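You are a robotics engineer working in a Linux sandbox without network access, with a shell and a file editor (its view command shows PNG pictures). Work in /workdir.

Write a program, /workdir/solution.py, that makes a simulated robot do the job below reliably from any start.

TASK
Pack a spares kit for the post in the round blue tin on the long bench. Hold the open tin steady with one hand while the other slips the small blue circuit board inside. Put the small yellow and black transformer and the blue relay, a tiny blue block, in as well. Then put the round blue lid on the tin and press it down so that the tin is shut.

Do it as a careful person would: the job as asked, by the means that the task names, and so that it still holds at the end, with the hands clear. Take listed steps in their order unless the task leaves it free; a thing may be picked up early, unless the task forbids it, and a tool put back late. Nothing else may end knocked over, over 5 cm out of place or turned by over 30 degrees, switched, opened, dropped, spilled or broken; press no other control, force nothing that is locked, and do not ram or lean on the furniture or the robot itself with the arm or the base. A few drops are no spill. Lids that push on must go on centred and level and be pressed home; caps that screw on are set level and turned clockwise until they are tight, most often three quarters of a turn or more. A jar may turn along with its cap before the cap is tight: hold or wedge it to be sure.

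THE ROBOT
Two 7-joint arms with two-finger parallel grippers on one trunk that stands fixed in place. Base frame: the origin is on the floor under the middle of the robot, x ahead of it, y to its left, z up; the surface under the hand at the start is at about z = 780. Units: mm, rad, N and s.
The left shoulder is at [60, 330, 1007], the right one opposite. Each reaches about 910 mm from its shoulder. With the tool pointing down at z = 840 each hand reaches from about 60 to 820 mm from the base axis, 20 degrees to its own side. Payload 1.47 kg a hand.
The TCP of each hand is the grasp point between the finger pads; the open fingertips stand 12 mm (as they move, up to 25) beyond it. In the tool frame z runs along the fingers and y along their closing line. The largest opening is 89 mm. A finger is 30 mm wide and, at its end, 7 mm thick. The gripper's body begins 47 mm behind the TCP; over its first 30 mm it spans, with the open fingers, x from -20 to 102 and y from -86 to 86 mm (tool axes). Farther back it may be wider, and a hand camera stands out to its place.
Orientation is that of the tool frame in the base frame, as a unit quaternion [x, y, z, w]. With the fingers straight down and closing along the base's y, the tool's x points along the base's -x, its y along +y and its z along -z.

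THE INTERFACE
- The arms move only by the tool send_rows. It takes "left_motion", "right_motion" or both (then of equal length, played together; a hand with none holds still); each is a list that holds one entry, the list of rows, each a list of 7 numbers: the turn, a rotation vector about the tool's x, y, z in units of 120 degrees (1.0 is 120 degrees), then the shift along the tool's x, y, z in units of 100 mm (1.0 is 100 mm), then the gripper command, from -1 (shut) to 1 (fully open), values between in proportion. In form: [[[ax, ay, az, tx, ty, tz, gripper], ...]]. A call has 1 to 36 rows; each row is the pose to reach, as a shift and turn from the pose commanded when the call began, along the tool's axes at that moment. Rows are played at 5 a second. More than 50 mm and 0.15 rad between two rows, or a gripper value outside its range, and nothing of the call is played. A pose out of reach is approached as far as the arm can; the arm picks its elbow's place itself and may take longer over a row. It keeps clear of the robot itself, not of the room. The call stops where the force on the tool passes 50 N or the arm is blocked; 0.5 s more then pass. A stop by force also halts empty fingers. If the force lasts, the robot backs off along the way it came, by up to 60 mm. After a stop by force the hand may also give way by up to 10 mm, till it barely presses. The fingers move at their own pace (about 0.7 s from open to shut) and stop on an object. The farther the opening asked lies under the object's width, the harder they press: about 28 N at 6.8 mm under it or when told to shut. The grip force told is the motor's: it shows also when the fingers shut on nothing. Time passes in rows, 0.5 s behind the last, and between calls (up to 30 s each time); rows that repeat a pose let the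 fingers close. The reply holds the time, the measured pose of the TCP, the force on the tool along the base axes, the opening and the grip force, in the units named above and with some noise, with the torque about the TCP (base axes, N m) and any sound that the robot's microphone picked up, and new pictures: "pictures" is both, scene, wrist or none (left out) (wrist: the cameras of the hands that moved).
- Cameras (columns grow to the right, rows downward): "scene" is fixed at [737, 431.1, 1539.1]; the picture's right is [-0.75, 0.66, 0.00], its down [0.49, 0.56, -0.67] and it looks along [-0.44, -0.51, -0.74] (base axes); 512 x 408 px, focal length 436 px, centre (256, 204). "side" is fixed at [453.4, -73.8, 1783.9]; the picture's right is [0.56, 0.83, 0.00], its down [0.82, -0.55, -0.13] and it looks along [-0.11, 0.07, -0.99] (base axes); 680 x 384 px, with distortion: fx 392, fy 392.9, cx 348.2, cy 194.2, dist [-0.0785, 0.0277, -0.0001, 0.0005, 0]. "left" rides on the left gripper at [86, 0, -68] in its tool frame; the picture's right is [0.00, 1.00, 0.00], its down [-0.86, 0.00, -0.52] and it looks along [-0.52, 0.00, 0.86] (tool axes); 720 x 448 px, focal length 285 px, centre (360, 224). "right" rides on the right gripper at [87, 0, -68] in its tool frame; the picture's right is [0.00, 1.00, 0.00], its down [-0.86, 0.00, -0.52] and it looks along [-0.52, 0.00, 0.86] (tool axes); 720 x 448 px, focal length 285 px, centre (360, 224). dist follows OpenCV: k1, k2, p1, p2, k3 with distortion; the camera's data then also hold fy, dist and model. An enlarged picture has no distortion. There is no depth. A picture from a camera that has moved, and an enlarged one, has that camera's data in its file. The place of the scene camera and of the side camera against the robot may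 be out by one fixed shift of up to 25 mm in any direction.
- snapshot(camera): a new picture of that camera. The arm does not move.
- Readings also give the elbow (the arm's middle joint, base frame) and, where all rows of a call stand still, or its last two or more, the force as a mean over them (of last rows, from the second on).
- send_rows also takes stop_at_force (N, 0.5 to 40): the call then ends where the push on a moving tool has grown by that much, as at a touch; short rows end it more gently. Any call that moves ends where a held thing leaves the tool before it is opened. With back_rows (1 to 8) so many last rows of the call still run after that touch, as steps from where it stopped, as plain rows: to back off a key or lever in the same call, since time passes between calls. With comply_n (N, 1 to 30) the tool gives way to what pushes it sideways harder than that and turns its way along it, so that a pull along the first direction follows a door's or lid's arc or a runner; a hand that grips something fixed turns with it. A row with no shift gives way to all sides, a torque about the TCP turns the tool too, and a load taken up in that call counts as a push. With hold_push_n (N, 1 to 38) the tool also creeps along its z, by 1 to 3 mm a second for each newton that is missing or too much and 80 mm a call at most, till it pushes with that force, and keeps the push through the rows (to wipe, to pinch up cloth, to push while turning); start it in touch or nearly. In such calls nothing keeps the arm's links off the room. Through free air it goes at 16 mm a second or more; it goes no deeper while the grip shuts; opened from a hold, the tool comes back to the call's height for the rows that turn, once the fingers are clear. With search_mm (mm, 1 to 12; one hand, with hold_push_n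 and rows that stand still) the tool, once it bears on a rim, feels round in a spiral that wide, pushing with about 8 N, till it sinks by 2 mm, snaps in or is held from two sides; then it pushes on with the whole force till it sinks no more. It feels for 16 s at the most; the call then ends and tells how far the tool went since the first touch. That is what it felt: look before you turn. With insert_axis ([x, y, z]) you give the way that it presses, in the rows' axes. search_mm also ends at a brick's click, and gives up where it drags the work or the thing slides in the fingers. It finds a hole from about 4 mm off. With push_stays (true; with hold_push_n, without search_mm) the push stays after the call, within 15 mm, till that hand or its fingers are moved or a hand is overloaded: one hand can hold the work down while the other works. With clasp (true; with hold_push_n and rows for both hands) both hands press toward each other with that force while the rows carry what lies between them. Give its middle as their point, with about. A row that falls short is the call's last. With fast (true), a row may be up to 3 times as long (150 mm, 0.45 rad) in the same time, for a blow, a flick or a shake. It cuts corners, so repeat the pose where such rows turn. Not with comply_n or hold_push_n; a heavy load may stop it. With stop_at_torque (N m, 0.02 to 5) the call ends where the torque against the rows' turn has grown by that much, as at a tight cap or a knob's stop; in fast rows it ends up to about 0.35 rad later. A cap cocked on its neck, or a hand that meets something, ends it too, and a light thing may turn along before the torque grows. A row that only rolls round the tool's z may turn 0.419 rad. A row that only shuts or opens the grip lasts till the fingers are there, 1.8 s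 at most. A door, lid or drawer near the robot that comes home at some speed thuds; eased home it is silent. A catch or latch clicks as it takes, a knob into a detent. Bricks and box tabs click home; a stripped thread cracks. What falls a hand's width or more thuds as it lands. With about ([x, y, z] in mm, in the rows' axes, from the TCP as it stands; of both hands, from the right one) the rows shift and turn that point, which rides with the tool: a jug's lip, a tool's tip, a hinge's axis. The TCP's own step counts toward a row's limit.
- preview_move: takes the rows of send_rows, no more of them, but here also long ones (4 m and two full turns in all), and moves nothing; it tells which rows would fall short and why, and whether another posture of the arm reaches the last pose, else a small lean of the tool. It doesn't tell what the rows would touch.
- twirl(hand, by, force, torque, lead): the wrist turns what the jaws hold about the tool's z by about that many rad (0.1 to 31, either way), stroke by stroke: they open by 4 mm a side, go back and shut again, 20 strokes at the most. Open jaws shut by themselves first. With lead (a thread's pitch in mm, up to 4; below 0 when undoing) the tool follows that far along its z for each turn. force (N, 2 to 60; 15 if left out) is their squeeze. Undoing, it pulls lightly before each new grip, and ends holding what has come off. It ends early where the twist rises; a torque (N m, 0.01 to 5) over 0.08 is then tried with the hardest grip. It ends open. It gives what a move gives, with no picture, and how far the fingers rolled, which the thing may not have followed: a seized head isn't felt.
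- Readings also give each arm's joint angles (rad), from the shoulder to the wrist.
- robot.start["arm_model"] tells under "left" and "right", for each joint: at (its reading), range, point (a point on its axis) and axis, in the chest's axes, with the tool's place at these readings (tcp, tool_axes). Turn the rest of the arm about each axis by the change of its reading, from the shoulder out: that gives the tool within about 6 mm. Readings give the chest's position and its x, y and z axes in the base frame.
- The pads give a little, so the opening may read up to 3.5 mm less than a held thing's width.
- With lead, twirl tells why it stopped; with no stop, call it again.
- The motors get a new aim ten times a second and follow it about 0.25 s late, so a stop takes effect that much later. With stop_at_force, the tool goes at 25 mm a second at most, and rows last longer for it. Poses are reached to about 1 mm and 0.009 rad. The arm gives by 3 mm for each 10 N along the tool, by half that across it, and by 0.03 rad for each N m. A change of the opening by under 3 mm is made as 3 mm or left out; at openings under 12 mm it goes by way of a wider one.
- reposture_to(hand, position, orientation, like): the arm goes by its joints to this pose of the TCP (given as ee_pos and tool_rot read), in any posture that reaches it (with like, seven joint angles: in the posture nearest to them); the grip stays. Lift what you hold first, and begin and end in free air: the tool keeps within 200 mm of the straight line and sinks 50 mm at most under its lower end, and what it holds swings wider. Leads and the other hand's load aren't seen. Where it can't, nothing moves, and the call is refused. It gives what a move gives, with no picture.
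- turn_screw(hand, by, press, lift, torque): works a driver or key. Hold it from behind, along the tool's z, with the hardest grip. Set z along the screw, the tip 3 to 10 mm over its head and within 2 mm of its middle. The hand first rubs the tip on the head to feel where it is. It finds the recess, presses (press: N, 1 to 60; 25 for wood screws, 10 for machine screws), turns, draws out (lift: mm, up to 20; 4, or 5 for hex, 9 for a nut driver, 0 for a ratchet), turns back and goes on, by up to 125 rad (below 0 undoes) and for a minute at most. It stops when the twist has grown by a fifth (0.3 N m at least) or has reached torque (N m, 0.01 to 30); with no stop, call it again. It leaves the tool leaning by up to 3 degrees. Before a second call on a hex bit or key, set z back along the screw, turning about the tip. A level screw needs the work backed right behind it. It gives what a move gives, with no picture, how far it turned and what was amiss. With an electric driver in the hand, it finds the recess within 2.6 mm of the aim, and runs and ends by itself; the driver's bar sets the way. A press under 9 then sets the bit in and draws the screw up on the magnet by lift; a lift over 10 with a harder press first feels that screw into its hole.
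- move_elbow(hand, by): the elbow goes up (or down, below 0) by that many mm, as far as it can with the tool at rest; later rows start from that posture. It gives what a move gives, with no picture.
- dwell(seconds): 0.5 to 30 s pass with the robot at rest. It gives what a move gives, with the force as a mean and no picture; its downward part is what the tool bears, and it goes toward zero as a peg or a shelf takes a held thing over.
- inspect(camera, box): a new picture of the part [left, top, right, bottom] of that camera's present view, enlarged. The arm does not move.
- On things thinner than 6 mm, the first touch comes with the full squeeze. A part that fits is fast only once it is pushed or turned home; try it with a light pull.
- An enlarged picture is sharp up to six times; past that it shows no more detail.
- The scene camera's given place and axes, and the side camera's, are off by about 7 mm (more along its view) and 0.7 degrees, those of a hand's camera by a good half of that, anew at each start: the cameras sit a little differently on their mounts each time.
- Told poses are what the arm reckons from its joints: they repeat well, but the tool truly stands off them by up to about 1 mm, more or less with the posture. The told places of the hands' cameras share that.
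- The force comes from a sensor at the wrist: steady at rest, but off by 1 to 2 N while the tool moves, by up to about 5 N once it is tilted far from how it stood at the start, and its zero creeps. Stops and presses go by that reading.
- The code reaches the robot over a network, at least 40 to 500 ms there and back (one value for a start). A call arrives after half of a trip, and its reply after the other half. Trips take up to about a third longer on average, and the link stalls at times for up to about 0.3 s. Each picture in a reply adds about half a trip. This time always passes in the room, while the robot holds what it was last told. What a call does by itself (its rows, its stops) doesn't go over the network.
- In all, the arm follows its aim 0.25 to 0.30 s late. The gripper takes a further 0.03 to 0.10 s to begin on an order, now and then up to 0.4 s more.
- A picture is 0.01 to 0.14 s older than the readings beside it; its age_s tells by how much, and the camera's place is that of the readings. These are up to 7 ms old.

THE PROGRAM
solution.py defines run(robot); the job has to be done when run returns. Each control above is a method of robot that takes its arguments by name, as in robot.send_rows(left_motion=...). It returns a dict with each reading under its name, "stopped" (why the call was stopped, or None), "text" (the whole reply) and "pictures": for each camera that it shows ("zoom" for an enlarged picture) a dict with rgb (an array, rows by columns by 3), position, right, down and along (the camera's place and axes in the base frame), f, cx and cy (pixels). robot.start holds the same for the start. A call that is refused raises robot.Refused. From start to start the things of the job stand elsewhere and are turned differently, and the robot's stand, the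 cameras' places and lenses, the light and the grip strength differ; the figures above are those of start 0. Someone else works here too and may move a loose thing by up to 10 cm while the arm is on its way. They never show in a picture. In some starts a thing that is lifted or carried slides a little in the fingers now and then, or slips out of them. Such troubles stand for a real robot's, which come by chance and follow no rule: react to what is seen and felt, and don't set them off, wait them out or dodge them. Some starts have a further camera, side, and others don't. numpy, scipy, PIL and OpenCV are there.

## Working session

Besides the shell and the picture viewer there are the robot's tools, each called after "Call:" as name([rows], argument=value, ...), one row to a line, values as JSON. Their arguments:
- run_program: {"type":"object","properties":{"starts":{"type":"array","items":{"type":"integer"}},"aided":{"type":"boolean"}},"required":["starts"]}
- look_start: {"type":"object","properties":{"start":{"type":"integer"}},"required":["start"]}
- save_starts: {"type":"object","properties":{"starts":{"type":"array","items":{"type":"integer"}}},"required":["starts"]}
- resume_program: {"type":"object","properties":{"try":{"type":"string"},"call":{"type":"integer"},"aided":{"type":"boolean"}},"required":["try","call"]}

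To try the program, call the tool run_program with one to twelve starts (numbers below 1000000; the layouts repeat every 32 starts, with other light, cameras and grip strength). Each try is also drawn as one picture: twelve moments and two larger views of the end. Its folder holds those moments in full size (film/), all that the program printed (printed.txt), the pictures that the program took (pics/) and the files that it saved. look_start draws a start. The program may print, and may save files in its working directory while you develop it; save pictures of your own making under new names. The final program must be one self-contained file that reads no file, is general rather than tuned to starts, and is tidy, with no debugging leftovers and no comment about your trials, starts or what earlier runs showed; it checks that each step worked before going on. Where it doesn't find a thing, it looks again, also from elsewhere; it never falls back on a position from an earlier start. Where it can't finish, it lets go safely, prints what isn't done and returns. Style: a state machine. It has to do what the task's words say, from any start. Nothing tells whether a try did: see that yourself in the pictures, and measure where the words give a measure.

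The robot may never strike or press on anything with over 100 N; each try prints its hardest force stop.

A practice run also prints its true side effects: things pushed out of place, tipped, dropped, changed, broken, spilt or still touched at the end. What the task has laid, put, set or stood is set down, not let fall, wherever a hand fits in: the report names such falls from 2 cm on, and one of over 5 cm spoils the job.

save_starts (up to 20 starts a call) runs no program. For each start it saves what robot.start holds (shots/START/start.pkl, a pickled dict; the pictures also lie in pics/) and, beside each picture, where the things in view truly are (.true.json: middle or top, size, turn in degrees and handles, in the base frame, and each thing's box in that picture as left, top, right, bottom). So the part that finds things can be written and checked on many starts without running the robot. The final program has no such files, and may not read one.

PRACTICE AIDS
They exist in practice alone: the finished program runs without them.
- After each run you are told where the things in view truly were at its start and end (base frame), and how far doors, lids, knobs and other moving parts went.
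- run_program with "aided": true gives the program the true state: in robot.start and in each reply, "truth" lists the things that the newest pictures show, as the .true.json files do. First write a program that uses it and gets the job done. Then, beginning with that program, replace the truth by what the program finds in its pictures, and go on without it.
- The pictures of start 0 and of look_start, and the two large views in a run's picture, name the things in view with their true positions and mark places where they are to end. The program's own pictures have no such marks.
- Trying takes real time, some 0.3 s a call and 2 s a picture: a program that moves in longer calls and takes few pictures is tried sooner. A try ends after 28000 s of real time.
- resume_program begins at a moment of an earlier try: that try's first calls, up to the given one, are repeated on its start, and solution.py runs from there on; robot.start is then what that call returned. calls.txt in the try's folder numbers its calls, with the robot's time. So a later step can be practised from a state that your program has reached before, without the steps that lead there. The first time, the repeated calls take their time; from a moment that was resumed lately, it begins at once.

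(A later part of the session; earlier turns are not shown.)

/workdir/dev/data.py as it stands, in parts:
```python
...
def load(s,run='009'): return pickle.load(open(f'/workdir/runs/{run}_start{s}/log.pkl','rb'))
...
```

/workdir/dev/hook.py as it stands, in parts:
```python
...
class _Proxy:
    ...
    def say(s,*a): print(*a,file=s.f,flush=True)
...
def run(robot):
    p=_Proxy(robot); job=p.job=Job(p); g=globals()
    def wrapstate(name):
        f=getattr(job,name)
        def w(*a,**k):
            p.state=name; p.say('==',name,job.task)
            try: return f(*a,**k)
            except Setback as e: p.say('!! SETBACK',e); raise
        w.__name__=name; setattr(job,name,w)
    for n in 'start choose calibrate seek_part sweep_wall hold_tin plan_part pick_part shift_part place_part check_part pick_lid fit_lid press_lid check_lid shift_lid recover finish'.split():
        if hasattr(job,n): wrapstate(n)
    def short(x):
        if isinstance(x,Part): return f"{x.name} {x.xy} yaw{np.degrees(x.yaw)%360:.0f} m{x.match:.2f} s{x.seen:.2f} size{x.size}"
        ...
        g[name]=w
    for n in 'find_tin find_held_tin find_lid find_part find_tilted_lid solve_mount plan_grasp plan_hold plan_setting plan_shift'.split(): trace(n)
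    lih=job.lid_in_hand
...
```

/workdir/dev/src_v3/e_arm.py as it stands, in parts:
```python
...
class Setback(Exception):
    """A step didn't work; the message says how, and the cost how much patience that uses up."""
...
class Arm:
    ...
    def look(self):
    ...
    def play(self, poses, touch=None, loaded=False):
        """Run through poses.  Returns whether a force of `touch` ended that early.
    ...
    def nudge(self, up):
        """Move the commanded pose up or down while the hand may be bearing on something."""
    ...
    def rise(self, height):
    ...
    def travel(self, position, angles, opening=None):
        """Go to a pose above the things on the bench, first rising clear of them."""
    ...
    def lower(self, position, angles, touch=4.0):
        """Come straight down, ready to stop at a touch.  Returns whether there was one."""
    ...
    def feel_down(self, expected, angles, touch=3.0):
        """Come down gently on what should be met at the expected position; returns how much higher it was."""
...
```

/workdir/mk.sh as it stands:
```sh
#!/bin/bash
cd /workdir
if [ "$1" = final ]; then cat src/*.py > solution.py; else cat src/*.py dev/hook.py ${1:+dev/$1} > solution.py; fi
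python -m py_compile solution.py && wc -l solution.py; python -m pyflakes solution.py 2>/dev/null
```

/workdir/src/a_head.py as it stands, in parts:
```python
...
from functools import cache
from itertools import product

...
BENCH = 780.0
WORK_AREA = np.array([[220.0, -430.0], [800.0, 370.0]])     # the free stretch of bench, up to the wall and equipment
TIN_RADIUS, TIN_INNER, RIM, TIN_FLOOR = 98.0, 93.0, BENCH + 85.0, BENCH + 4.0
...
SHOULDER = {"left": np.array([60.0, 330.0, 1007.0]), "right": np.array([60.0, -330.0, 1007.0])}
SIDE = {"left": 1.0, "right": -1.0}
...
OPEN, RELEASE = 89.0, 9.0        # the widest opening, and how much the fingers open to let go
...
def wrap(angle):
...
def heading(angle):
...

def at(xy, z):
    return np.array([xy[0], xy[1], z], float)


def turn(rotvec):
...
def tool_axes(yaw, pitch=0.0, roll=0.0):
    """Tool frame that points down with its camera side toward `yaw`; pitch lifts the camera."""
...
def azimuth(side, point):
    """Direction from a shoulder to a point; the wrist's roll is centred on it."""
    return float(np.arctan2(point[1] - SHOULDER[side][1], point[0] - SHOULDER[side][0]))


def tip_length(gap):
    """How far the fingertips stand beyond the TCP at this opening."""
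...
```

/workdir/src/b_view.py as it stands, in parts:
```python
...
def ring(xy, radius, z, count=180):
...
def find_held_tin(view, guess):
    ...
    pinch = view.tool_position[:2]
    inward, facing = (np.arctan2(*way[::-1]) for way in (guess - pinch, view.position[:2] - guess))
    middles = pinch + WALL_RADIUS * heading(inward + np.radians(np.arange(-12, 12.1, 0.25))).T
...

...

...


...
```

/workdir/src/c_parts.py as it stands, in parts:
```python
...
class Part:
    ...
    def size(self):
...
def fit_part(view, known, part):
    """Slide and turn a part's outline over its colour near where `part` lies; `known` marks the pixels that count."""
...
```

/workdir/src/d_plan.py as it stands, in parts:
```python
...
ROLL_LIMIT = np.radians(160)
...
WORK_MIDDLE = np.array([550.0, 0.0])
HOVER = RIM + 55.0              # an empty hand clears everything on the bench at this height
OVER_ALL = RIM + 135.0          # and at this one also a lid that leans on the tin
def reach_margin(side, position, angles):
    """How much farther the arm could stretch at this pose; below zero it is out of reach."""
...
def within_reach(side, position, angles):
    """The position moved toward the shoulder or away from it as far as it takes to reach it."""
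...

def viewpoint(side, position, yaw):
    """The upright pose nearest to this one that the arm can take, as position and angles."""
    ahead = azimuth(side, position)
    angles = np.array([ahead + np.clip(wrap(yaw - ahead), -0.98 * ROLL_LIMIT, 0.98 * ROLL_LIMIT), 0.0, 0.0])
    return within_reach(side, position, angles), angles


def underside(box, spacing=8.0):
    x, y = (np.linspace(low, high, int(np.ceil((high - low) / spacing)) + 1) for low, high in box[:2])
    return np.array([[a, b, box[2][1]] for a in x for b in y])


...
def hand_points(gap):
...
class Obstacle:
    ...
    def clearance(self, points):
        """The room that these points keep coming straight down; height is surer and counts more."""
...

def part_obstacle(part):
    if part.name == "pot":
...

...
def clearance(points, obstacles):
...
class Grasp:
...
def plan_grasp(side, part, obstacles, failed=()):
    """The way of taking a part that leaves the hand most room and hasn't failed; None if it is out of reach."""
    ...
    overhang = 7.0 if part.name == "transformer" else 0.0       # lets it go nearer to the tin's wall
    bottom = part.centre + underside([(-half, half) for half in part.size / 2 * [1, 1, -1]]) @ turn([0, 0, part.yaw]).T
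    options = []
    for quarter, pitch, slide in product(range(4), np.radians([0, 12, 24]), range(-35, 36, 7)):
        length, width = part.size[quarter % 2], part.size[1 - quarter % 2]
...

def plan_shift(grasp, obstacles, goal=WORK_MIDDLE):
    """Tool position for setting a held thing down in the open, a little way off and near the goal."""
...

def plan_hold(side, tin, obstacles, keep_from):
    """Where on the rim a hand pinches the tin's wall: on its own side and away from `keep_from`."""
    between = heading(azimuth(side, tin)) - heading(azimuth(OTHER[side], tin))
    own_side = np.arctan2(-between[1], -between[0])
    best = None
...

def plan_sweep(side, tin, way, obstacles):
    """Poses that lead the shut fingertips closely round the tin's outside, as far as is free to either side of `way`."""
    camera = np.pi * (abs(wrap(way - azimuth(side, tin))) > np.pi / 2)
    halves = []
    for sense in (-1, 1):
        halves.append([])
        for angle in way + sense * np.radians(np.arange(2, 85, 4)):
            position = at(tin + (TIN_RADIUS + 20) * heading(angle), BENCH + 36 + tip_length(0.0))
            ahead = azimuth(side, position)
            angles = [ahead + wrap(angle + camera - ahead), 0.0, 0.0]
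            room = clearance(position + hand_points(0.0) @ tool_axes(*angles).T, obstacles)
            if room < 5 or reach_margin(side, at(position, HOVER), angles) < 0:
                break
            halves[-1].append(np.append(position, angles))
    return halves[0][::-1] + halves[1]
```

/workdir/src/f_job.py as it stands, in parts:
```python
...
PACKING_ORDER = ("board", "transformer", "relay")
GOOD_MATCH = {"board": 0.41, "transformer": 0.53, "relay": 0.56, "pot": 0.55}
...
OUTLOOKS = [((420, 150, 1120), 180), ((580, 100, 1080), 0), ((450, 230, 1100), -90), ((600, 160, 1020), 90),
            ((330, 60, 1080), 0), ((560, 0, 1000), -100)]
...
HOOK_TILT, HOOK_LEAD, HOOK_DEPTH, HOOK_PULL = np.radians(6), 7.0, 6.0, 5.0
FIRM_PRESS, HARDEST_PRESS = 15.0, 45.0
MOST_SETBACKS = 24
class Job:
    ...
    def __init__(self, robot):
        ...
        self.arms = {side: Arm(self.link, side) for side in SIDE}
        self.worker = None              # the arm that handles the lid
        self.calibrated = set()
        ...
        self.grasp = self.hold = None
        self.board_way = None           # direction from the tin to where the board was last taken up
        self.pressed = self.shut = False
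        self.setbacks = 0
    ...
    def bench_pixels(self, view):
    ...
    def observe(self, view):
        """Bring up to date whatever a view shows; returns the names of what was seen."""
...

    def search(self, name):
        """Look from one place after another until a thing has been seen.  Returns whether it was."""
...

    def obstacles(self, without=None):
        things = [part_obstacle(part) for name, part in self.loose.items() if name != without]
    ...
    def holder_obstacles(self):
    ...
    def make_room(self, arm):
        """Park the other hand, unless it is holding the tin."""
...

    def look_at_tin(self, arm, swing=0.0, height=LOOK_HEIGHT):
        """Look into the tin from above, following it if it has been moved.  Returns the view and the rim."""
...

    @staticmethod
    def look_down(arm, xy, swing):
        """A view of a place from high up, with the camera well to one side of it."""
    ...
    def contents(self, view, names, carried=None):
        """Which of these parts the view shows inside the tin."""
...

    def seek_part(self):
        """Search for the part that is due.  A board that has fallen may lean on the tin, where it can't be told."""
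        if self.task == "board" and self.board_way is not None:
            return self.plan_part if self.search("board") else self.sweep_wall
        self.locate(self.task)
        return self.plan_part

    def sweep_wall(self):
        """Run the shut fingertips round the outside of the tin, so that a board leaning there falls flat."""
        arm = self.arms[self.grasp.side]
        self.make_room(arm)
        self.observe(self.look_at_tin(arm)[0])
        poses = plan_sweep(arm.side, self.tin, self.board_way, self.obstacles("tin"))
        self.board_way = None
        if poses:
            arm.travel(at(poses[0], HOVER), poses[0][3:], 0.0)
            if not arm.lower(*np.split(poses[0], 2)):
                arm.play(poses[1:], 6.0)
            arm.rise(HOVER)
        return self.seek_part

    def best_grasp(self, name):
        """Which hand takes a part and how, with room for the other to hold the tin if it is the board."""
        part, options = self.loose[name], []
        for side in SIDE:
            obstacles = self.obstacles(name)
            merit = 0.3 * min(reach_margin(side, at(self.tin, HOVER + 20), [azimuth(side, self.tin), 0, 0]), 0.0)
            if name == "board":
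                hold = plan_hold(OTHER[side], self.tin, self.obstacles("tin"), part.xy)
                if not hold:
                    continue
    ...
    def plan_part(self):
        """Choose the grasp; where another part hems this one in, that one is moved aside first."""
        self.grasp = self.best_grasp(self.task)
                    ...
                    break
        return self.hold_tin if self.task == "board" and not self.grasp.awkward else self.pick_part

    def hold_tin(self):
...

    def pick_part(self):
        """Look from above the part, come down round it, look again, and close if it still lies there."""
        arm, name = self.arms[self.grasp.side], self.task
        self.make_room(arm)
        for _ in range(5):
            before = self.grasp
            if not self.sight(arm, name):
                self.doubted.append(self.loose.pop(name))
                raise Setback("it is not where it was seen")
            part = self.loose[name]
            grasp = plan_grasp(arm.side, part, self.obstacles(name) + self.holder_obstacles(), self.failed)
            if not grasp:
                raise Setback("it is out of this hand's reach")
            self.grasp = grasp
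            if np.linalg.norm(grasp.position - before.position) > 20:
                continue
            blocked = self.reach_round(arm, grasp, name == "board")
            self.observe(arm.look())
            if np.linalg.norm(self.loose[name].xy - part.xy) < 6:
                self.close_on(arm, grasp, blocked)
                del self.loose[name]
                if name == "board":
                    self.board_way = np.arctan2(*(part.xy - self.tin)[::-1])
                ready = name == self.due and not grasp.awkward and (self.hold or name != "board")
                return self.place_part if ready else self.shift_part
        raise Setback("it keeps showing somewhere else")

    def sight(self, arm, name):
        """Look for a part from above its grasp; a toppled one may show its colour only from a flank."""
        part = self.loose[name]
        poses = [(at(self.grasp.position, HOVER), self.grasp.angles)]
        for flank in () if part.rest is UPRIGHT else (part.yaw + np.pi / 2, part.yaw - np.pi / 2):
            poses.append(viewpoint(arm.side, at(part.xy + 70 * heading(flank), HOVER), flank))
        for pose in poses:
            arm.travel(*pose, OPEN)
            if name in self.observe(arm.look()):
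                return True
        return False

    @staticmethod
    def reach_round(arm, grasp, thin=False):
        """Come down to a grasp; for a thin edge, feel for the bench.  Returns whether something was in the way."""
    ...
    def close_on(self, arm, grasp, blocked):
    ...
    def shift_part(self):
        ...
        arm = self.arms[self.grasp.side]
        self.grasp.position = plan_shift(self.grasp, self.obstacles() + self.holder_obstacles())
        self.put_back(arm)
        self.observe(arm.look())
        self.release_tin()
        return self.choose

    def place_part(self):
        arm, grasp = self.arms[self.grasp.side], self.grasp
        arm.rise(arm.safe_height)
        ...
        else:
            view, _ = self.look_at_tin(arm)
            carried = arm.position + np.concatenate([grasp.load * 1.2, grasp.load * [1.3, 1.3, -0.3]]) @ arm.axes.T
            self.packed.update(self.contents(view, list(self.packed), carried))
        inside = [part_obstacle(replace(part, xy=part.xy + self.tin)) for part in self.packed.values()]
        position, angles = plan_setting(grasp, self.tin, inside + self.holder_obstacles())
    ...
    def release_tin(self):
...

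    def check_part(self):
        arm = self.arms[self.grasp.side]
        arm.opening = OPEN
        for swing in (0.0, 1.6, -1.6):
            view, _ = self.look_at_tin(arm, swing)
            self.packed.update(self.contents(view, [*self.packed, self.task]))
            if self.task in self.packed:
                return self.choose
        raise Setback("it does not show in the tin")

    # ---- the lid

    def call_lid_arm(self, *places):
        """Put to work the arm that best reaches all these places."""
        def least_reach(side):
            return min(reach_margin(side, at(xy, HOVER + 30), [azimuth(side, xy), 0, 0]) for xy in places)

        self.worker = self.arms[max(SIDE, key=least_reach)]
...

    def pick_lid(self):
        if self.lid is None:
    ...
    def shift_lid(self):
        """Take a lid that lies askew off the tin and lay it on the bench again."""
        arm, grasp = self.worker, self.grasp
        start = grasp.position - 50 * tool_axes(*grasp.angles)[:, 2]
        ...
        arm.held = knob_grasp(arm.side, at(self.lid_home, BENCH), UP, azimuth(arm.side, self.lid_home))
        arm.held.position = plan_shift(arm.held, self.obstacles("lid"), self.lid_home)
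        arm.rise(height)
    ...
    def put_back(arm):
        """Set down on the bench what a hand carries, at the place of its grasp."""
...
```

View /workdir/v/a.png

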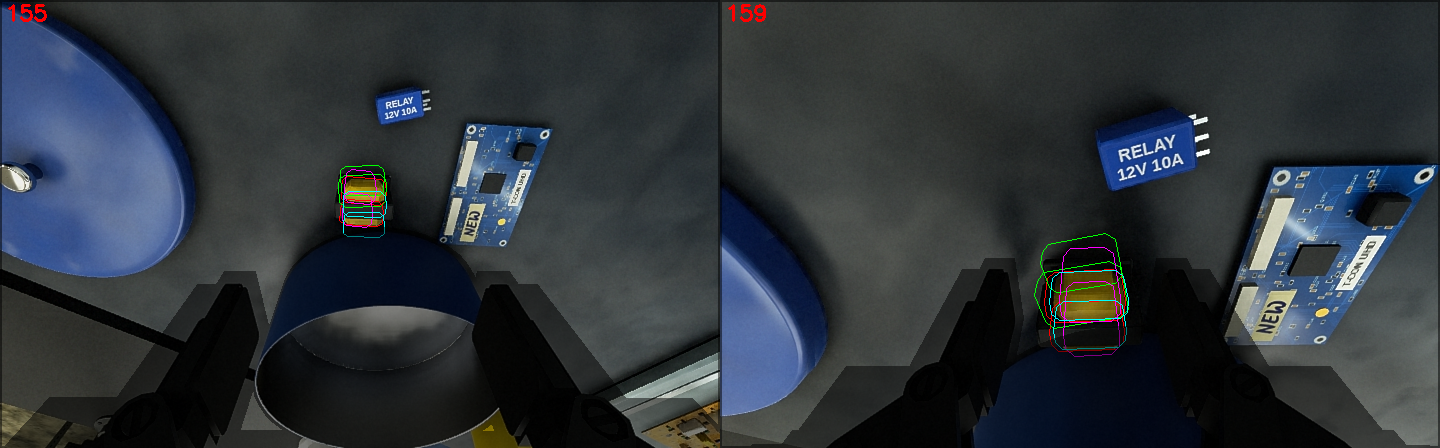

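```bash
cd /workdir && python dev/lg.py 023 2 "DROP" 0 28 1; python - <<'E'
import re,glob
# all board fits made while looking into the tin, with the truth
E
```

```text
----- 2
== DROP 90.48920165007704
 92 190.3 r n3 p[ 513. -131.4 925.8] a[17.6 -0.1 0.2] F[-0.5 0.1 -0.1] g88.8 
 93 192.2 r n3 p[ 513. -131.4 925.8] a[17.6 -0.1 0.2] F[-0.4 0.1 -0.1] g0.0 
== recover board
 94 193.8 r n4 p[ 512.6 -131.5 1000.1] a[17.6 0.1 0.3] F[-0.3 -0.3 0. ] g0.0 
 95 197.1 r n12 p[ 258.8 -479. 1100.7] a[-0.1 0.3 -0.2] F[-0.1 0.3 -0.1] g88.8 
 96 198.1 move_ r n0 p[ 259. -478.8 1100.6] a[ 0. 0.2 -0.2] F[-0.2 -0.1 -0.2] g88.8 (ELBOW, array([-0.4, -0.8, -0.2]), [-104.9, -279.1, 1249.9]) 
 97 199.7 l n3 p[402.3 -48.8 868.4] a[-168.6 -0.3 0.3] F[ 0. 0.1 -0.6] g30.1 
 98 201.0 l n3 p[401.9 -48.4 920.2] a[-168.6 -0.3 0.3] F[ 0.1 -0.3 -0.8] g30.1 
 99 202.7 l n4 p[ 401.6 -48.8 1000.4] a[-168.6 -0.3 0.3] F[-0.1 0.2 -0.4] g30.1 
100 207.6 l n20 p[ 286.5 280.9 1087.6] a[-22.3 0.1 0.2] F[ 0.2 -0.3 -0.3] g88.8 
101 208.9 l n3 p[ 269.3 329.7 1100. ] a[0.2 0.3 0.1] F[-0.1 -0.3 -0.7] g88.8 
102 213.6 l n20 p[ 389.8 185.1 1116.7] a[-144.1 -0.1 -0.2] F[ 0.2 -0.3 -0.8] g88.8 
103 215.5 l n5 p[ 419.8 150.2 1120.4] a[-179.9 0.1 -0. ] F[ 0.2 -0.2 -0.2] g88.8 
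104 215.5 snaps l n0 p[ 419.8 150.2 1120.4] a[-179.9 0.1 -0. ] F[ 0.2 -0.2 -0.2] g88.8 
 T [(timing , [515, -132, 864], -163, 180), (biscuit, [422, -141, 822], 11, 0), (transfo, [644, 76, 795], -68, 0), (relay, [588, -28, 790], -41, 0), (lid, [400, 150, 797], 180, 0)]
 find_tin [ 424.2 -142.9] s0.93
 find_lid [401. 150.1]
 find_part board [ 597.3 -199.6] yaw105 m0.54 s0.93 
 find_part transformer [647. 75.8] yaw115 m0.63 s1.00 
 find_part relay [588.4 -26.8] yaw132 m0.79 s1.00 
105 220.9 l n20 p[ 300.3 293.9 1103.1] a[-36. 0.4 0.3] F[ 0.3 -0.6 -0.5] g88.8 
106 222.7 l n5 p[ 269.4 329.8 1099.5] a[ 0. -0. -0.1] F[-0.4 -0.5 -0.2] g88.8 
107 226.3 r n10 p[ 425.5 -144. 970. ] a[26.9 -0.1 0.1] F[-0.2 -0.1 0. ] g88.8 
108 226.3 snaps r n0 p[ 425.5 -144. 970. ] a[26.9 -0.1 0.1] F[-0.2 -0.1 0. ] g88.8 
 T [(timing , [515, -132, 864], -163, 180), (biscuit, [422, -141, 822], 11, 0), (transfo, [644, 76, 795], -68, 0), (relay, [588, -28, 790], -41, 0), (lid, [400, 150, 797], 180, 0)]
 find_tin [ 421.9 -139.8] s0.94
 find_part board [ 478.3 -151. ] yaw106 m0.55 s0.99 
== choose board
```

```bash
cd /workdir && python - <<'E'
import glob,re
for f in sorted(glob.glob('runs/0[12]*/dbg.txt')):
    L=open(f).read().split('\n')
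    for i,l in enumerate(L):
        if 'SETBACK it slipped' in l:
            st=next(x for x in L[i::-1] if x.startswith('=='))
            k=max(j for j in range(i) if L[j].startswith('=='))
            calls=[x for x in L[k:i] if re.match(r' *\d+ ',x)]
            name=st.split()[-1]; key={'board':'timing ','transformer':'transfo','relay':'relay','lid':'lid'}[name]
            T=next((x for x in L[i:] if 'truth' in x and f"('{key}'" in x and 'biscuit' in x),'')
            m=re.search(rf"\('{key}', \[([^\]]*)\], ([-\d.]+), (\d+)",T); t=re.search(r"\('biscuit', \[([^\]]*)\]",T)
            r=None
            if m and t:
                a=list(map(float,m[1].split(','))); b=list(map(float,t[1].split(','))); r=round(((a[0]-b[0])**2+(a[1]-b[1])**2)**.5)
            print(f[5:-8],st[3:],len(calls),re.search(r'p\[[^\]]*\]',calls[-1])[0],'-> r',r,m and (m[1],m[3]))
E
```

```text
016_start5 place_part board 1 p[633.4 102.8 916.7] -> r 367 ('634.0, 111.0, 786.0', '0')
016_start7 place_part board 7 p[399.7 -54.  852.4] -> r 33 ('410.0, -61.0, 790.0', '0')
017_start11 place_part board 1 p[606.1 -40.6 918.5] -> r 246 ('603.0, -41.0, 786.0', '0')
017_start11 place_part transformer 1 p[645.   85.6 896.8] -> r 353 ('642.0, 89.0, 795.0', '0')
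017_start12 place_part board 1 p[623.2 -68.8 926. ] -> r 282 ('625.0, -71.0, 786.0', '0')
017_start13 fit_lid lid 1 p[400.2 250.8 926.5] -> r 297 ('401.0, 251.0, 797.0', '0')
017_start8 shift_part board 4 p[661.6  42.7 814.1] -> r 243 ('684.0, 47.0, 786.0', '0')
017_start8 place_part board 4 p[582.4  35.  926. ] -> r 156 ('595.0, 18.0, 786.0', '0')
017_start8 place_part board 6 p[492.8 -62.1 924.7] -> r 35 ('472.0, -47.0, 790.0', '0')
017_start8 fit_lid lid 1 p[448.9 250.8 912.2] -> r 332 ('449.0, 249.0, 797.0', '0')
017_start8 fit_lid lid 1 p[448.1 249.4 951.9] -> r 331 ('443.0, 248.0, 797.0', '0')
017_start8 fit_lid lid 1 p[442.1 247.3 899.9] -> r None None
020_start11 place_part board 4 p[507.1 -45.7 925.7] -> r 179 ('530.0, -46.0, 786.0', '0')
020_start11 place_part board 1 p[531.7 -45.5 926.1] -> r 176 ('541.0, -73.0, 786.0', '0')
020_start11 place_part transformer 2 p[557.3   7.4 950.9] -> r 231 ('515.0, 39.0, 795.0', '180')
023_start20 shift_part board 1 p[511.3 -31.3 894.9] -> r 163 ('500.0, -3.0, 786.0', '0')
```

```bash
cd /workdir && python - <<'E'
def sub(f,a,b):
    s=open(f).read(); assert s.count(a)==1,(f,a,s.count(a)); open(f,'w').write(s.replace(a,b))
def between(f,a,b,new):
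    s=open(f).read(); i=s.index(a); j=s.index(b,i) if b else len(s); open(f,'w').write(s[:i]+new+s[j:])
sub('src/a_head.py','''def at(xy, z):''','''def bearing(way):
    return float(np.arctan2(way[1], way[0]))


def at(xy, z):''')
sub('src/a_head.py','''    return float(np.arctan2(point[1] - SHOULDER[side][1], point[0] - SHOULDER[side][0]))''','''    return bearing(point[:2] - SHOULDER[side][:2])''')
sub('src/b_view.py','''inward, facing = (np.arctan2(*way[::-1]) for way in (guess - pinch, view.position[:2] - guess))''','''inward, facing = bearing(guess - pinch), bearing(view.position[:2] - guess)''')
d='src/d_plan.py'
between(d,'def viewpoint(','def underside(','''def viewpoint(side, position, yaw):
    """The upright pose nearest to this one that the arm can take over the work area, as position and angles."""
    ahead = azimuth(side, position)
    angles = np.array([ahead + np.clip(wrap(yaw - ahead), -0.97 * ROLL_LIMIT, 0.97 * ROLL_LIMIT), 0.0, 0.0])
    hand = (hand_points(OPEN) @ tool_axes(*angles).T)[:, :2].max(0)
    return within_reach(side, at(np.minimum(position[:2], WORK_AREA[1] - hand), position[2]), angles), angles


''')
sub(d,'''def part_obstacle(part):''','''def footprint(part):
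    return part.centre + underside([(-half, half) for half in part.size / 2 * [1, 1, -1]]) @ turn([0, 0, part.yaw]).T


def part_obstacle(part):''')
sub(d,'''    bottom = part.centre + underside([(-half, half) for half in part.size / 2 * [1, 1, -1]]) @ turn([0, 0, part.yaw]).T
    options = []
''','''    bottom, options = footprint(part), []
''')
between(d,'def plan_shift(','def plan_hold(','''def plan_touch(side, part, obstacles):
    """The shut fingertips laid on top of a part, placed and turned so as to leave the hand most room."""
    options = []
    for swing, offset in product(np.radians(np.arange(-150, 151, 30)), (0.0, 0.4 * part.size[:2].min())):
        angles = np.array([azimuth(side, part.xy) + swing, 0.0, 0.0])
        position = at(part.xy + offset * heading(angles[0]), part.base + part.size[2] - 3 + tip_length(0.0))
        room = clearance(position + hand_points(0.0) @ tool_axes(*angles).T, obstacles)
        options.append(Grasp(side, position, angles, 0.0, 0.0, (footprint(part) - position) @ tool_axes(*angles),
                             min(room, 8.0) - 0.1 * offset - abs(swing)))
    return max(options, key=lambda touch: touch.score)


def plan_shift(grasp, obstacles, front, goal=WORK_MIDDLE, sliding=False):
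    """Tool position that brings a thing into the open: a little way off, near the goal and beyond x = `front`."""
    shifts = np.array([at(distance * heading(angle), 0) for distance in (30, 60, 90, 120)
                       for angle in np.radians(np.arange(0, 360, 20))])
    positions = grasp.position + shifts
    points = grasp.position + grasp.points(grasp.opening) @ tool_axes(*grasp.angles).T
    room = clearance(points + shifts[:, None], obstacles)
    for share in (0.2, 0.4, 0.6, 0.8) if sliding else ():
        room += 3 * np.minimum(clearance(points + share * shifts[:, None], obstacles), 0.0)
    upright = [azimuth(grasp.side, grasp.position), 0.0, 0.0]
    reach = np.array([reach_margin(grasp.side, at(position, HOVER), upright) for position in positions])
    middles = (positions + tool_axes(*grasp.angles) @ grasp.load.mean(0))[:, :2]
    astray = np.linalg.norm(middles - goal, axis=1) + 20 * np.maximum(front - middles[:, 0], 0.0)
    return positions[np.argmax(np.minimum(room, 35.0) + np.minimum(reach, 25.0) - 0.1 * astray)]


''')
sub(d,'own_side = np.arctan2(-between[1], -between[0])','own_side = bearing(-between)')
between(d,'def plan_sweep(',None,'''def plan_sweep(side, tin, way, obstacles):
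    """Poses that lead the shut fingertips past the tin's outside in direction `way`, toward the freer side."""
    middle = at(tin + BESIDE_WALL * heading(way), BENCH + 36 + tip_length(0.0))
    angles = np.array([way + np.pi * (abs(wrap(way - azimuth(side, middle))) > np.pi / 2), 0.0, 0.0])
    angles[0] = azimuth(side, middle) + wrap(angles[0] - azimuth(side, middle))
    hand = hand_points(0.0) @ tool_axes(*angles).T

    def free(position):
        return clearance(position + hand, obstacles) > 5 and reach_margin(side, at(position, HOVER), angles) > 0

    def landing_room(along):
        landing = middle + 130 * along
        return min(clearance(ring(landing, 50, BENCH, 24), obstacles), 20.0) + 0.2 * landing[0]

    along = max((at(heading(way + sense * np.pi / 2), 0) for sense in (1, -1)), key=landing_room)
    behind, beyond = (list(takewhile(free, middle + sense * np.arange(5, 90, 10)[:, None] * along)) for sense in (-1, 1))
    return [np.append(position, angles) for position in behind[::-1] + beyond]
''')
sub(d,'''HOVER = RIM + 55.0 ''','''BESIDE_WALL = TIN_RADIUS + 20.0  # the fingers pass the tin at this distance from its middle
HOVER = RIM + 55.0 ''')
sub('src/a_head.py','from itertools import product','from itertools import product, takewhile')

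f='src/f_job.py'
sub(f,'''        self.board_way = None           # direction from the tin to where the board was last taken up
''','''        self.fall = None                # where the part in work left the fingers
        self.dragged = False            # whether sliding it was tried since the last try at a grasp
''')
sub(f,'''                if name == "board":
                    self.board_way = np.arctan2(*(part.xy - self.tin)[::-1])
''','')
between(f,'    def search(','    def obstacles(','''    def spot(self, arm, name, poses):
        """Look from these poses until a thing has been seen.  Returns whether it was."""
        for pose in poses:
            self.make_room(arm)
            arm.travel(*pose, OPEN)
            if name in self.observe(arm.look()):
                return True
        return False

    def search(self, name):
        """Look all over the bench with both hands until a thing has been seen.  Returns whether it was."""
        for (place, yaw), side in product(OUTLOOKS, SIDE):
            pose = viewpoint(side, np.multiply(place, [1, SIDE[side], 1]), np.radians(yaw) * SIDE[side])
            if self.spot(self.arms[side], name, [pose]):
                return True
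            self.tumbled |= {name} & set(PACKING_ORDER)
        return False

    def locate(self, name):
        if not self.search(name):
            raise Setback(f"could not find the {name}", cost=MOST_SETBACKS / 3)

    def along_wall(self, arm, xy):
        """Viewpoints from which the tin does not hide what lies beside it at this place."""
        way = bearing(xy - self.tin)
        place = self.tin + max(np.linalg.norm(xy - self.tin), BESIDE_WALL) * heading(way)
        return [viewpoint(arm.side, at(place, HOVER + 30), way + sense * np.pi / 2) for sense in (1, -1)]

''')
between(f,'    def seek_part(','    def best_grasp(','''    def seek_part(self):
        """Search for the part that is due, first where it fell.  A board that leans on the tin can't be told."""
        if self.fall is not None:
            arm = self.arms[self.grasp.side]
            if self.spot(arm, self.task, self.along_wall(arm, self.fall)):
                return self.plan_part
            if self.task == "board" and np.linalg.norm(self.fall - self.tin) < TIN_RADIUS + 70:
                return self.plan_part if self.search("board") else self.sweep_wall
        self.locate(self.task)
        return self.plan_part

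    def sweep_wall(self):
        """Brush the shut fingertips past the tin where the board fell, so that it lies down flat."""
        arm = self.arms[self.grasp.side]
        self.make_room(arm)
        self.observe(self.look_at_tin(arm)[0])
        poses = plan_sweep(arm.side, self.tin, bearing(self.fall - self.tin), self.obstacles("tin"))
        self.fall = None
        if poses:
            arm.travel(at(poses[0], HOVER), poses[0][3:], 0.0)
            if not arm.lower(*np.split(poses[0], 2)):
                arm.play(poses[1:], 6.0)
            arm.rise(HOVER)
        return self.seek_part

''')
sub(f,'''        """Choose the grasp; where another part hems this one in, that one is moved aside first."""''','''        """Choose the grasp.  Where the fingers have no room, a neighbour is moved or the part slid out first."""''')
sub(f,'''        return self.hold_tin if self.task == "board" and not self.grasp.awkward else self.pick_part
''','''        misses = sum(np.linalg.norm(grasp.position - self.grasp.position) < 50 for grasp in self.failed)
        if (self.grasp.room < 0 or misses >= 3) and not self.dragged:
            return self.drag_part
        return self.hold_tin if self.task == "board" and not self.grasp.awkward else self.pick_part

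    def drag_part(self):
        """Lay the shut fingertips on a part that is hemmed in, and slide it into the open."""
        arm, name = self.arms[self.grasp.side], self.task
        part = self.sight(arm, name)
        touch = plan_touch(arm.side, part, self.obstacles(name))
        goal = plan_shift(touch, self.obstacles(name), self.tin[0], sliding=True)
        self.dragged = True
        arm.travel(at(touch.position, HOVER), touch.angles, 0.0)
        if arm.feel_down(touch.position, touch.angles) > 20:
            raise Setback("the fingers met something above it")
        arm.nudge(-0.3 * (DRAG_PRESS - 3.0))
        arm.play(np.linspace(arm.aim, np.append(at(goal, arm.aim[2]), touch.angles), 20), 3 * DRAG_PRESS, loaded=True)
        arm.rise(HOVER)
        self.spot(arm, name, [(arm.aim[:3], arm.aim[3:])])
        if np.linalg.norm(self.loose[name].xy - part.xy) < 10:
            raise Setback("it did not slide")
        return self.choose
''')
between(f,'    def pick_part(','    @staticmethod\n    def reach_round','''    def pick_part(self):
        """Look from above the part, come down round it, look again, and close if it still lies there."""
        arm, name = self.arms[self.grasp.side], self.task
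        for _ in range(5):
            before, part = self.loose[name], self.sight(arm, name)
            grasp = plan_grasp(arm.side, part, self.obstacles(name) + self.holder_obstacles(), self.failed)
            if not grasp:
                raise Setback("it is out of this hand's reach")
            self.grasp = grasp
            if np.linalg.norm(part.xy - before.xy) > 20:
                continue
            self.dragged = False
            blocked = self.reach_round(arm, grasp, name == "board")
            if self.still_lies(arm.look(), part):
                self.close_on(arm, grasp, blocked)
                del self.loose[name]
                self.fall = None
                ready = name == self.due and not grasp.awkward and (self.hold or name != "board")
                return self.place_part if ready else self.shift_part
        raise Setback("it keeps showing somewhere else")

    def sight(self, arm, name):
        """See a part from close by: from above its grasp, else along the tin's wall, else from its flanks."""
        part = self.loose[name]
        if not self.spot(arm, name, [(at(self.grasp.position, HOVER), self.grasp.angles)]):
            self.release_tin()
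            flanks = [viewpoint(arm.side, at(part.xy + 70 * heading(flank), HOVER), flank)
                      for flank in (part.yaw + np.pi / 2, part.yaw - np.pi / 2)]
            if not self.spot(arm, name, self.along_wall(arm, part.xy) + flanks):
                self.doubted.append(self.loose.pop(name))
                raise Setback("it is not where it was seen")
        return self.loose[name]

    def still_lies(self, view, part):
        """Whether a view bears out a part's place, or at least shows it nowhere else."""
        again = fit_part(view, self.bench_pixels(view), part)
        if again.match < GOOD_MATCH[part.name] or np.linalg.norm(again.xy - part.xy) > 6:
            self.observe(view)
        return np.linalg.norm(self.loose[part.name].xy - part.xy) < 6

''')
sub(f,'plan_shift(self.grasp, self.obstacles() + self.holder_obstacles())','plan_shift(self.grasp, self.obstacles() + self.holder_obstacles(), self.tin[0])')
sub(f,'plan_shift(arm.held, self.obstacles("lid"), self.lid_home)','plan_shift(arm.held, self.obstacles("lid"), min(self.tin[0], self.lid_home[0]),\n                                       self.lid_home)')
between(f,'    def check_part(','    # ---- the lid','''    def check_part(self):
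        """Count what is in the tin.  An earlier part that doesn't show is covered, unless it turns up on the bench."""
        arm, names = self.arms[self.grasp.side], [*self.packed, self.task]
        arm.opening, self.fall, found = OPEN, None, {}
        for swing in (0.0, 1.6, -1.6):
            if len(found) < len(names):
                found.update(self.contents(self.look_at_tin(arm, swing)[0], names))
        self.packed.update(found)
        if self.task not in found:
            raise Setback("it does not show in the tin")
        for name in set(names) - set(found):
            part = self.packed.pop(name)
            if not self.search(name):
                self.packed[name] = part
        return self.choose

''')
sub(f,'''                        self.put_back(arm)
                    arm.held = None
''','''                        self.put_back(arm)
                    else:
                        self.fall = (arm.position + arm.axes @ arm.held.load.mean(0))[:2]
                    arm.held = None
''')
sub(f,'''            view, _ = self.look_at_tin(arm)
            self.packed.update(self.contents(view, [*self.packed, self.task]))
        return self.choose
''','''            if self.task in self.contents(self.look_at_tin(arm)[0], [*self.packed, self.task]):
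                return self.check_part
        return self.choose
''')
sub(f,'''FIRM_PRESS, HARDEST_PRESS = 15.0, 45.0''','''DRAG_PRESS, FIRM_PRESS, HARDEST_PRESS = 5.0, 15.0, 45.0''')
sub('dev/hook.py','seek_part sweep_wall','seek_part sweep_wall drag_part')
sub('dev/hook.py','plan_setting plan_shift','plan_setting plan_shift plan_touch')
E
sed -n '/def recover/,/def finish/p' src/f_job.py; ./mk.sh
```

```text
    def recover(self):
        """Let go of everything and see afresh where things are."""
        self.free_hands()
        if self.task == "lid" and self.lid is not None:
            return self.check_lid
        self.locate("tin")
        if self.task in PACKING_ORDER and self.task not in self.packed:
            self.tumbled.add(self.task)
            arm = self.arms["right" if self.tin[1] < 0 else "left"]
            self.make_room(arm)
            if self.task in self.contents(self.look_at_tin(arm)[0], [*self.packed, self.task]):
                return self.check_part
        return self.choose

    def finish(self):
1612 solution.py
```

```bash
cd /workdir && python - <<'E'
def sub(f,a,b,n=1):
    s=open(f).read(); assert s.count(a)==n,(f,a,s.count(a)); open(f,'w').write(s.replace(a,b))
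def between(f,a,b,new):
    s=open(f).read(); i=s.index(a); j=s.index(b,i) if b else len(s); open(f,'w').write(s[:i]+new+s[j:])
f='src/f_job.py'
s=open(f).read(); i=s.index('    def call_lid_arm('); j=s.index('    def pick_lid(')
call=s[i:j]; s=s[:i]+s[j:]
s=s.replace('    def look_at_tin(',call+'    def look_at_tin(').replace('call_lid_arm','call_arm').replace('# the arm that handles the lid','# the arm at work')
open(f,'w').write(s)
sub(f,'''            arm = self.arms[self.grasp.side]
            if self.spot(''','''            arm = self.call_arm(self.fall)
            if self.spot(''')
sub(f,'''        arm = self.arms[self.grasp.side]
        self.make_room(arm)
        self.observe(self.look_at_tin(arm)[0])
        poses''','''        arm = self.call_arm(self.fall, self.tin)
        self.observe(self.look_at_tin(arm)[0])
        poses''')
sub(f,'''        misses = sum(''','''        self.worker = self.arms[self.grasp.side]
        misses = sum(''')
sub(f,'''            arm = self.arms["right" if self.tin[1] < 0 else "left"]
            self.make_room(arm)
            if self.task in self.contents(self.look_at_tin(arm)[0], [*self.packed, self.task]):
''','''            view, _ = self.look_at_tin(self.call_arm(self.tin))
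            if self.task in self.contents(view, [*self.packed, self.task]):
''')
s=open(f).read()
s=s.replace('arm, name = self.arms[self.grasp.side], self.task','arm, name = self.worker, self.task').replace('arm = self.arms[self.grasp.side]\n        self.grasp.position','arm = self.worker\n        self.grasp.position').replace('arm, grasp = self.arms[self.grasp.side], self.grasp','arm, grasp = self.worker, self.grasp').replace('arm, names = self.arms[self.grasp.side],','arm, names = self.worker,')
open(f,'w').write(s)
sub(f,'''        self.spot(arm, name, [(arm.aim[:3], arm.aim[3:])])
        if np.linalg.norm(self.loose[name].xy - part.xy) < 10:
''','''        self.grasp = replace(touch, position=goal)
        self.loose[name] = replace(part, xy=part.xy + (goal - touch.position)[:2])
        if np.linalg.norm(self.sight(arm, name).xy - part.xy) < 10:
''')
E
grep -n "self.grasp.side" src/f_job.py
cat > dev/k4.py <<'E'

# experiment: slide each part up against the tin or lid first, to exercise the way out
def EXTRA(job,p):
    rng=np.random.default_rng(int(abs(job.arms['left'].position[0]*10))+SEED)
    todo={'board','transformer','relay'}
    plan=job.plan_part; g=globals()
    def plan_part():
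        name=job.task
        if name not in todo: return plan()
        todo.discard(name)
        job.grasp=job.best_grasp(name); job.worker=job.arms[job.grasp.side]
        real=g['plan_shift']
        def hem(touch,obstacles,front,sliding):
            pts=touch.position+touch.points(0.0)@tool_axes(*touch.angles).T; part=job.loose[name]; best=None
            for a in np.radians(np.arange(0,360,6)):
                last=None
                for d in np.arange(0,330,1.5):
                    s=at(d*heading(a),0); q=part.xy+s[:2]
                    if not(330<q[0]<700 and -300<q[1]<280): last=None; break
                    if clearance(pts+s,obstacles)<1.5: break
                    last=s
                else: last=None
                if last is not None and np.linalg.norm(last)>15:
                    gr=plan_grasp(touch.side,replace(part,xy=part.xy+last[:2]),obstacles)
                    if gr and (best is None or gr.room<best[0]): best=(gr.room,last)
            p.say('== HEM',best)
            return touch.position+(best[1] if best else at([20,0],0))
        g['plan_shift']=hem
        try: job.drag_part()
        finally: g['plan_shift']=real; job.dragged=False
        return job.choose
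    job.plan_part=plan_part
SEED=0
E
./mk.sh k4.py
```

```text
286:        self.worker = self.arms[self.grasp.side]
313:        arm = self.arms[OTHER[self.grasp.side]]
1645 solution.py
```

Call:
run_program(starts=[0,26,27,30], aided=true)

```text
start 0: the program ran to its end; ended at 431 s after 218 calls; force stops 0; side effects: none; picture: runs/024_start0/film.png
truly, at the start (base frame, mm): timing board middle [650.0, 22.0, 786.0], turned 148.0 degrees; biscuit tin middle [357.0, -101.0, 822.0], turned 85.0 degrees; transformer middle [542.0, 3.0, 795.0], turned -137.0 degrees; relay middle [531.0, -249.0, 790.0], turned -113.0 degrees; yellow pot middle [400.0, -340.0, 830.0], turned 180.0 degrees; lid middle [400.0, 150.0, 797.0], turned 180.0 degrees
truly, at the end (base frame, mm): timing board middle [359.0, -69.0, 790.0], turned -86.0 degrees; biscuit tin middle [359.0, -100.0, 822.0], turned 86.0 degrees; transformer middle [363.0, -151.0, 799.0], turned 94.0 degrees; relay middle [305.0, -106.0, 794.0], turned -172.0 degrees; yellow pot middle [400.0, -340.0, 830.0], turned 180.0 degrees; power board middle [540.0, -630.0, 813.0], turned -87.0 degrees
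plan_part (relay): it is not where it was seen
The kit is packed and the tin is shut.

start 26: the program ran to its end; ended at 270 s after 151 calls; force stops 0; side effects: none; picture: runs/024_start26/film.png
truly, at the start (base frame, mm): timing board middle [623.0, -53.0, 786.0], turned -41.0 degrees; biscuit tin middle [368.0, -99.0, 822.0], turned -174.0 degrees; transformer middle [649.0, 91.0, 795.0], turned -28.0 degrees; relay middle [647.0, -150.0, 790.0], turned -73.0 degrees; lid middle [400.0, 200.0, 797.0], turned 180.0 degrees; yellow pot middle [400.0, -290.0, 830.0], turned 180.0 degrees
truly, at the end (base frame, mm): timing board middle [363.0, -128.0, 790.0], turned -94.0 degrees; biscuit tin middle [367.0, -100.0, 822.0], turned -174.0 degrees; transformer middle [655.0, 35.0, 795.0], turned -28.0 degrees; relay middle [647.0, -150.0, 790.0], turned -73.0 degrees; lid middle [400.0, 200.0, 797.0], turned 180.0 degrees; yellow pot middle [400.0, -290.0, 830.0], turned 180.0 degrees; power board middle [540.0, -580.0, 813.0], turned -87.0 degrees; timing board middle [430.0, -760.0, 806.0], turned -85.0 degrees
plan_part (transformer): the left arm fell short
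recover (transformer): the left arm fell short
recover (transformer): the left arm fell short
recover (transformer): the left arm fell short
recover (transformer): the left arm fell short
recover (transformer): the left arm fell short
recover (transformer): the left arm fell short
recover (transformer): the left arm fell short
recover (transformer): the left arm fell short
recover (transformer): the left arm fell short
recover (transformer): the left arm fell short
recover (transformer): the left arm fell short
recover (transformer): the left arm fell short
recover (transformer): the left arm fell short
recover (transformer): the left arm fell short
recover (transformer): the left arm fell short
recover (transformer): the left arm fell short
recover (transformer): the left arm fell short
recover (transformer): the left arm fell short
recover (transformer): the left arm fell short
recover (transformer): the left arm fell short
recover (transformer): the left arm fell short
recover (transformer): the left arm fell short
recover (transformer): the left arm fell short
recover (transformer): the left arm fell short
finish (transformer): the left arm fell short
finish (transformer): the left arm fell short
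finish (transformer): the left arm fell short
finish (transformer): the left arm fell short
finish (transformer): the left arm fell short
finish (transformer): the left arm fell short
finish (transformer): the left arm fell short
finish (transformer): the left arm fell short
finish (transformer): the left arm fell short
finish (transformer): the left arm fell short
finish (transformer): the left arm fell short
finish (transformer): the left arm fell short
Not done: the transformer is not in the tin; the relay is not in the tin; the tin is not shut.

start 27: the program ran to its end; ended at 452 s after 204 calls; force stops 0; side effects: none; picture: runs/024_start27/film.png
truly, at the start (base frame, mm): timing board middle [620.0, -251.0, 786.0], turned -67.0 degrees; biscuit tin middle [361.0, -102.0, 822.0], turned -179.0 degrees; transformer middle [595.0, 15.0, 795.0], turned -161.0 degrees; relay middle [503.0, -254.0, 790.0], turned 158.0 degrees; yellow pot middle [400.0, -290.0, 830.0], turned 180.0 degrees; lid middle [400.0, 200.0, 797.0], turned 180.0 degrees
truly, at the end (base frame, mm): timing board middle [360.0, -126.0, 790.0], turned -92.0 degrees; biscuit tin middle [363.0, -99.0, 822.0], turned 180.0 degrees; transformer middle [365.0, -48.0, 799.0], turned 88.0 degrees; relay middle [412.0, -99.0, 794.0], turned 87.0 degrees; yellow pot middle [400.0, -290.0, 830.0], turned 180.0 degrees; power board middle [540.0, -580.0, 813.0], turned -87.0 degrees; timing board middle [430.0, -760.0, 806.0], turned -85.0 degrees
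plan_part (board): it is not where it was seen
The kit is packed and the tin is shut.

start 30: the program ran to its end; ended at 238 s after 136 calls; force stops 0; side effects: none; picture: runs/024_start30/film.png
truly, at the start (base frame, mm): timing board middle [620.0, -97.0, 786.0], turned -11.0 degrees; biscuit tin middle [348.0, -108.0, 822.0], turned -87.0 degrees; transformer middle [554.0, 55.0, 795.0], turned -60.0 degrees; relay middle [571.0, -228.0, 790.0], turned -143.0 degrees; yellow pot middle [400.0, -290.0, 830.0], turned 180.0 degrees; lid middle [400.0, 200.0, 797.0], turned 180.0 degrees; power board middle [540.0, -580.0, 813.0], turned -87.0 degrees
truly, at the end (base frame, mm): timing board middle [357.0, -89.0, 790.0], turned 73.0 degrees; biscuit tin middle [348.0, -110.0, 822.0], turned -87.0 degrees; transformer middle [520.0, -109.0, 795.0], turned -61.0 degrees; relay middle [571.0, -228.0, 790.0], turned -143.0 degrees; yellow pot middle [400.0, -290.0, 830.0], turned 180.0 degrees; lid middle [400.0, 200.0, 797.0], turned 180.0 degrees; power board middle [540.0, -580.0, 813.0], turned -87.0 degrees; timing board middle [430.0, -760.0, 806.0], turned -85.0 degrees
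plan_part (transformer): the left arm fell short
recover (transformer): the left arm fell short
recover (transformer): the left arm fell short
recover (transformer): the left arm fell short
recover (transformer): the left arm fell short
recover (transformer): the left arm fell short
recover (transformer): the left arm fell short
recover (transformer): the left arm fell short
recover (transformer): the left arm fell short
recover (transformer): the left arm fell short
recover (transformer): the left arm fell short
recover (transformer): the left arm fell short
recover (transformer): the left arm fell short
recover (transformer): the left arm fell short
recover (transformer): the left arm fell short
recover (transformer): the left arm fell short
recover (transformer): the left arm fell short
recover (transformer): the left arm fell short
recover (transformer): the left arm fell short
recover (transformer): the left arm fell short
recover (transformer): the left arm fell short
recover (transformer): the left arm fell short
recover (transformer): the left arm fell short
recover (transformer): the left arm fell short
recover (transformer): the left arm fell short
finish (transformer): the left arm fell short
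finish (transformer): the left arm fell short
finish (transformer): the left arm fell short
finish (transformer): the left arm fell short
finish (transformer): the left arm fell short
finish (transformer): the left arm fell short
finish (transformer): the left arm fell short
finish (transformer): the left arm fell short
finish (transformer): the left arm fell short
finish (transformer): the left arm fell short
finish (transformer): the left arm fell short
finish (transformer): the left arm fell short
Not done: the transformer is not in the tin; the relay is not in the tin; the tin is not shut.
```

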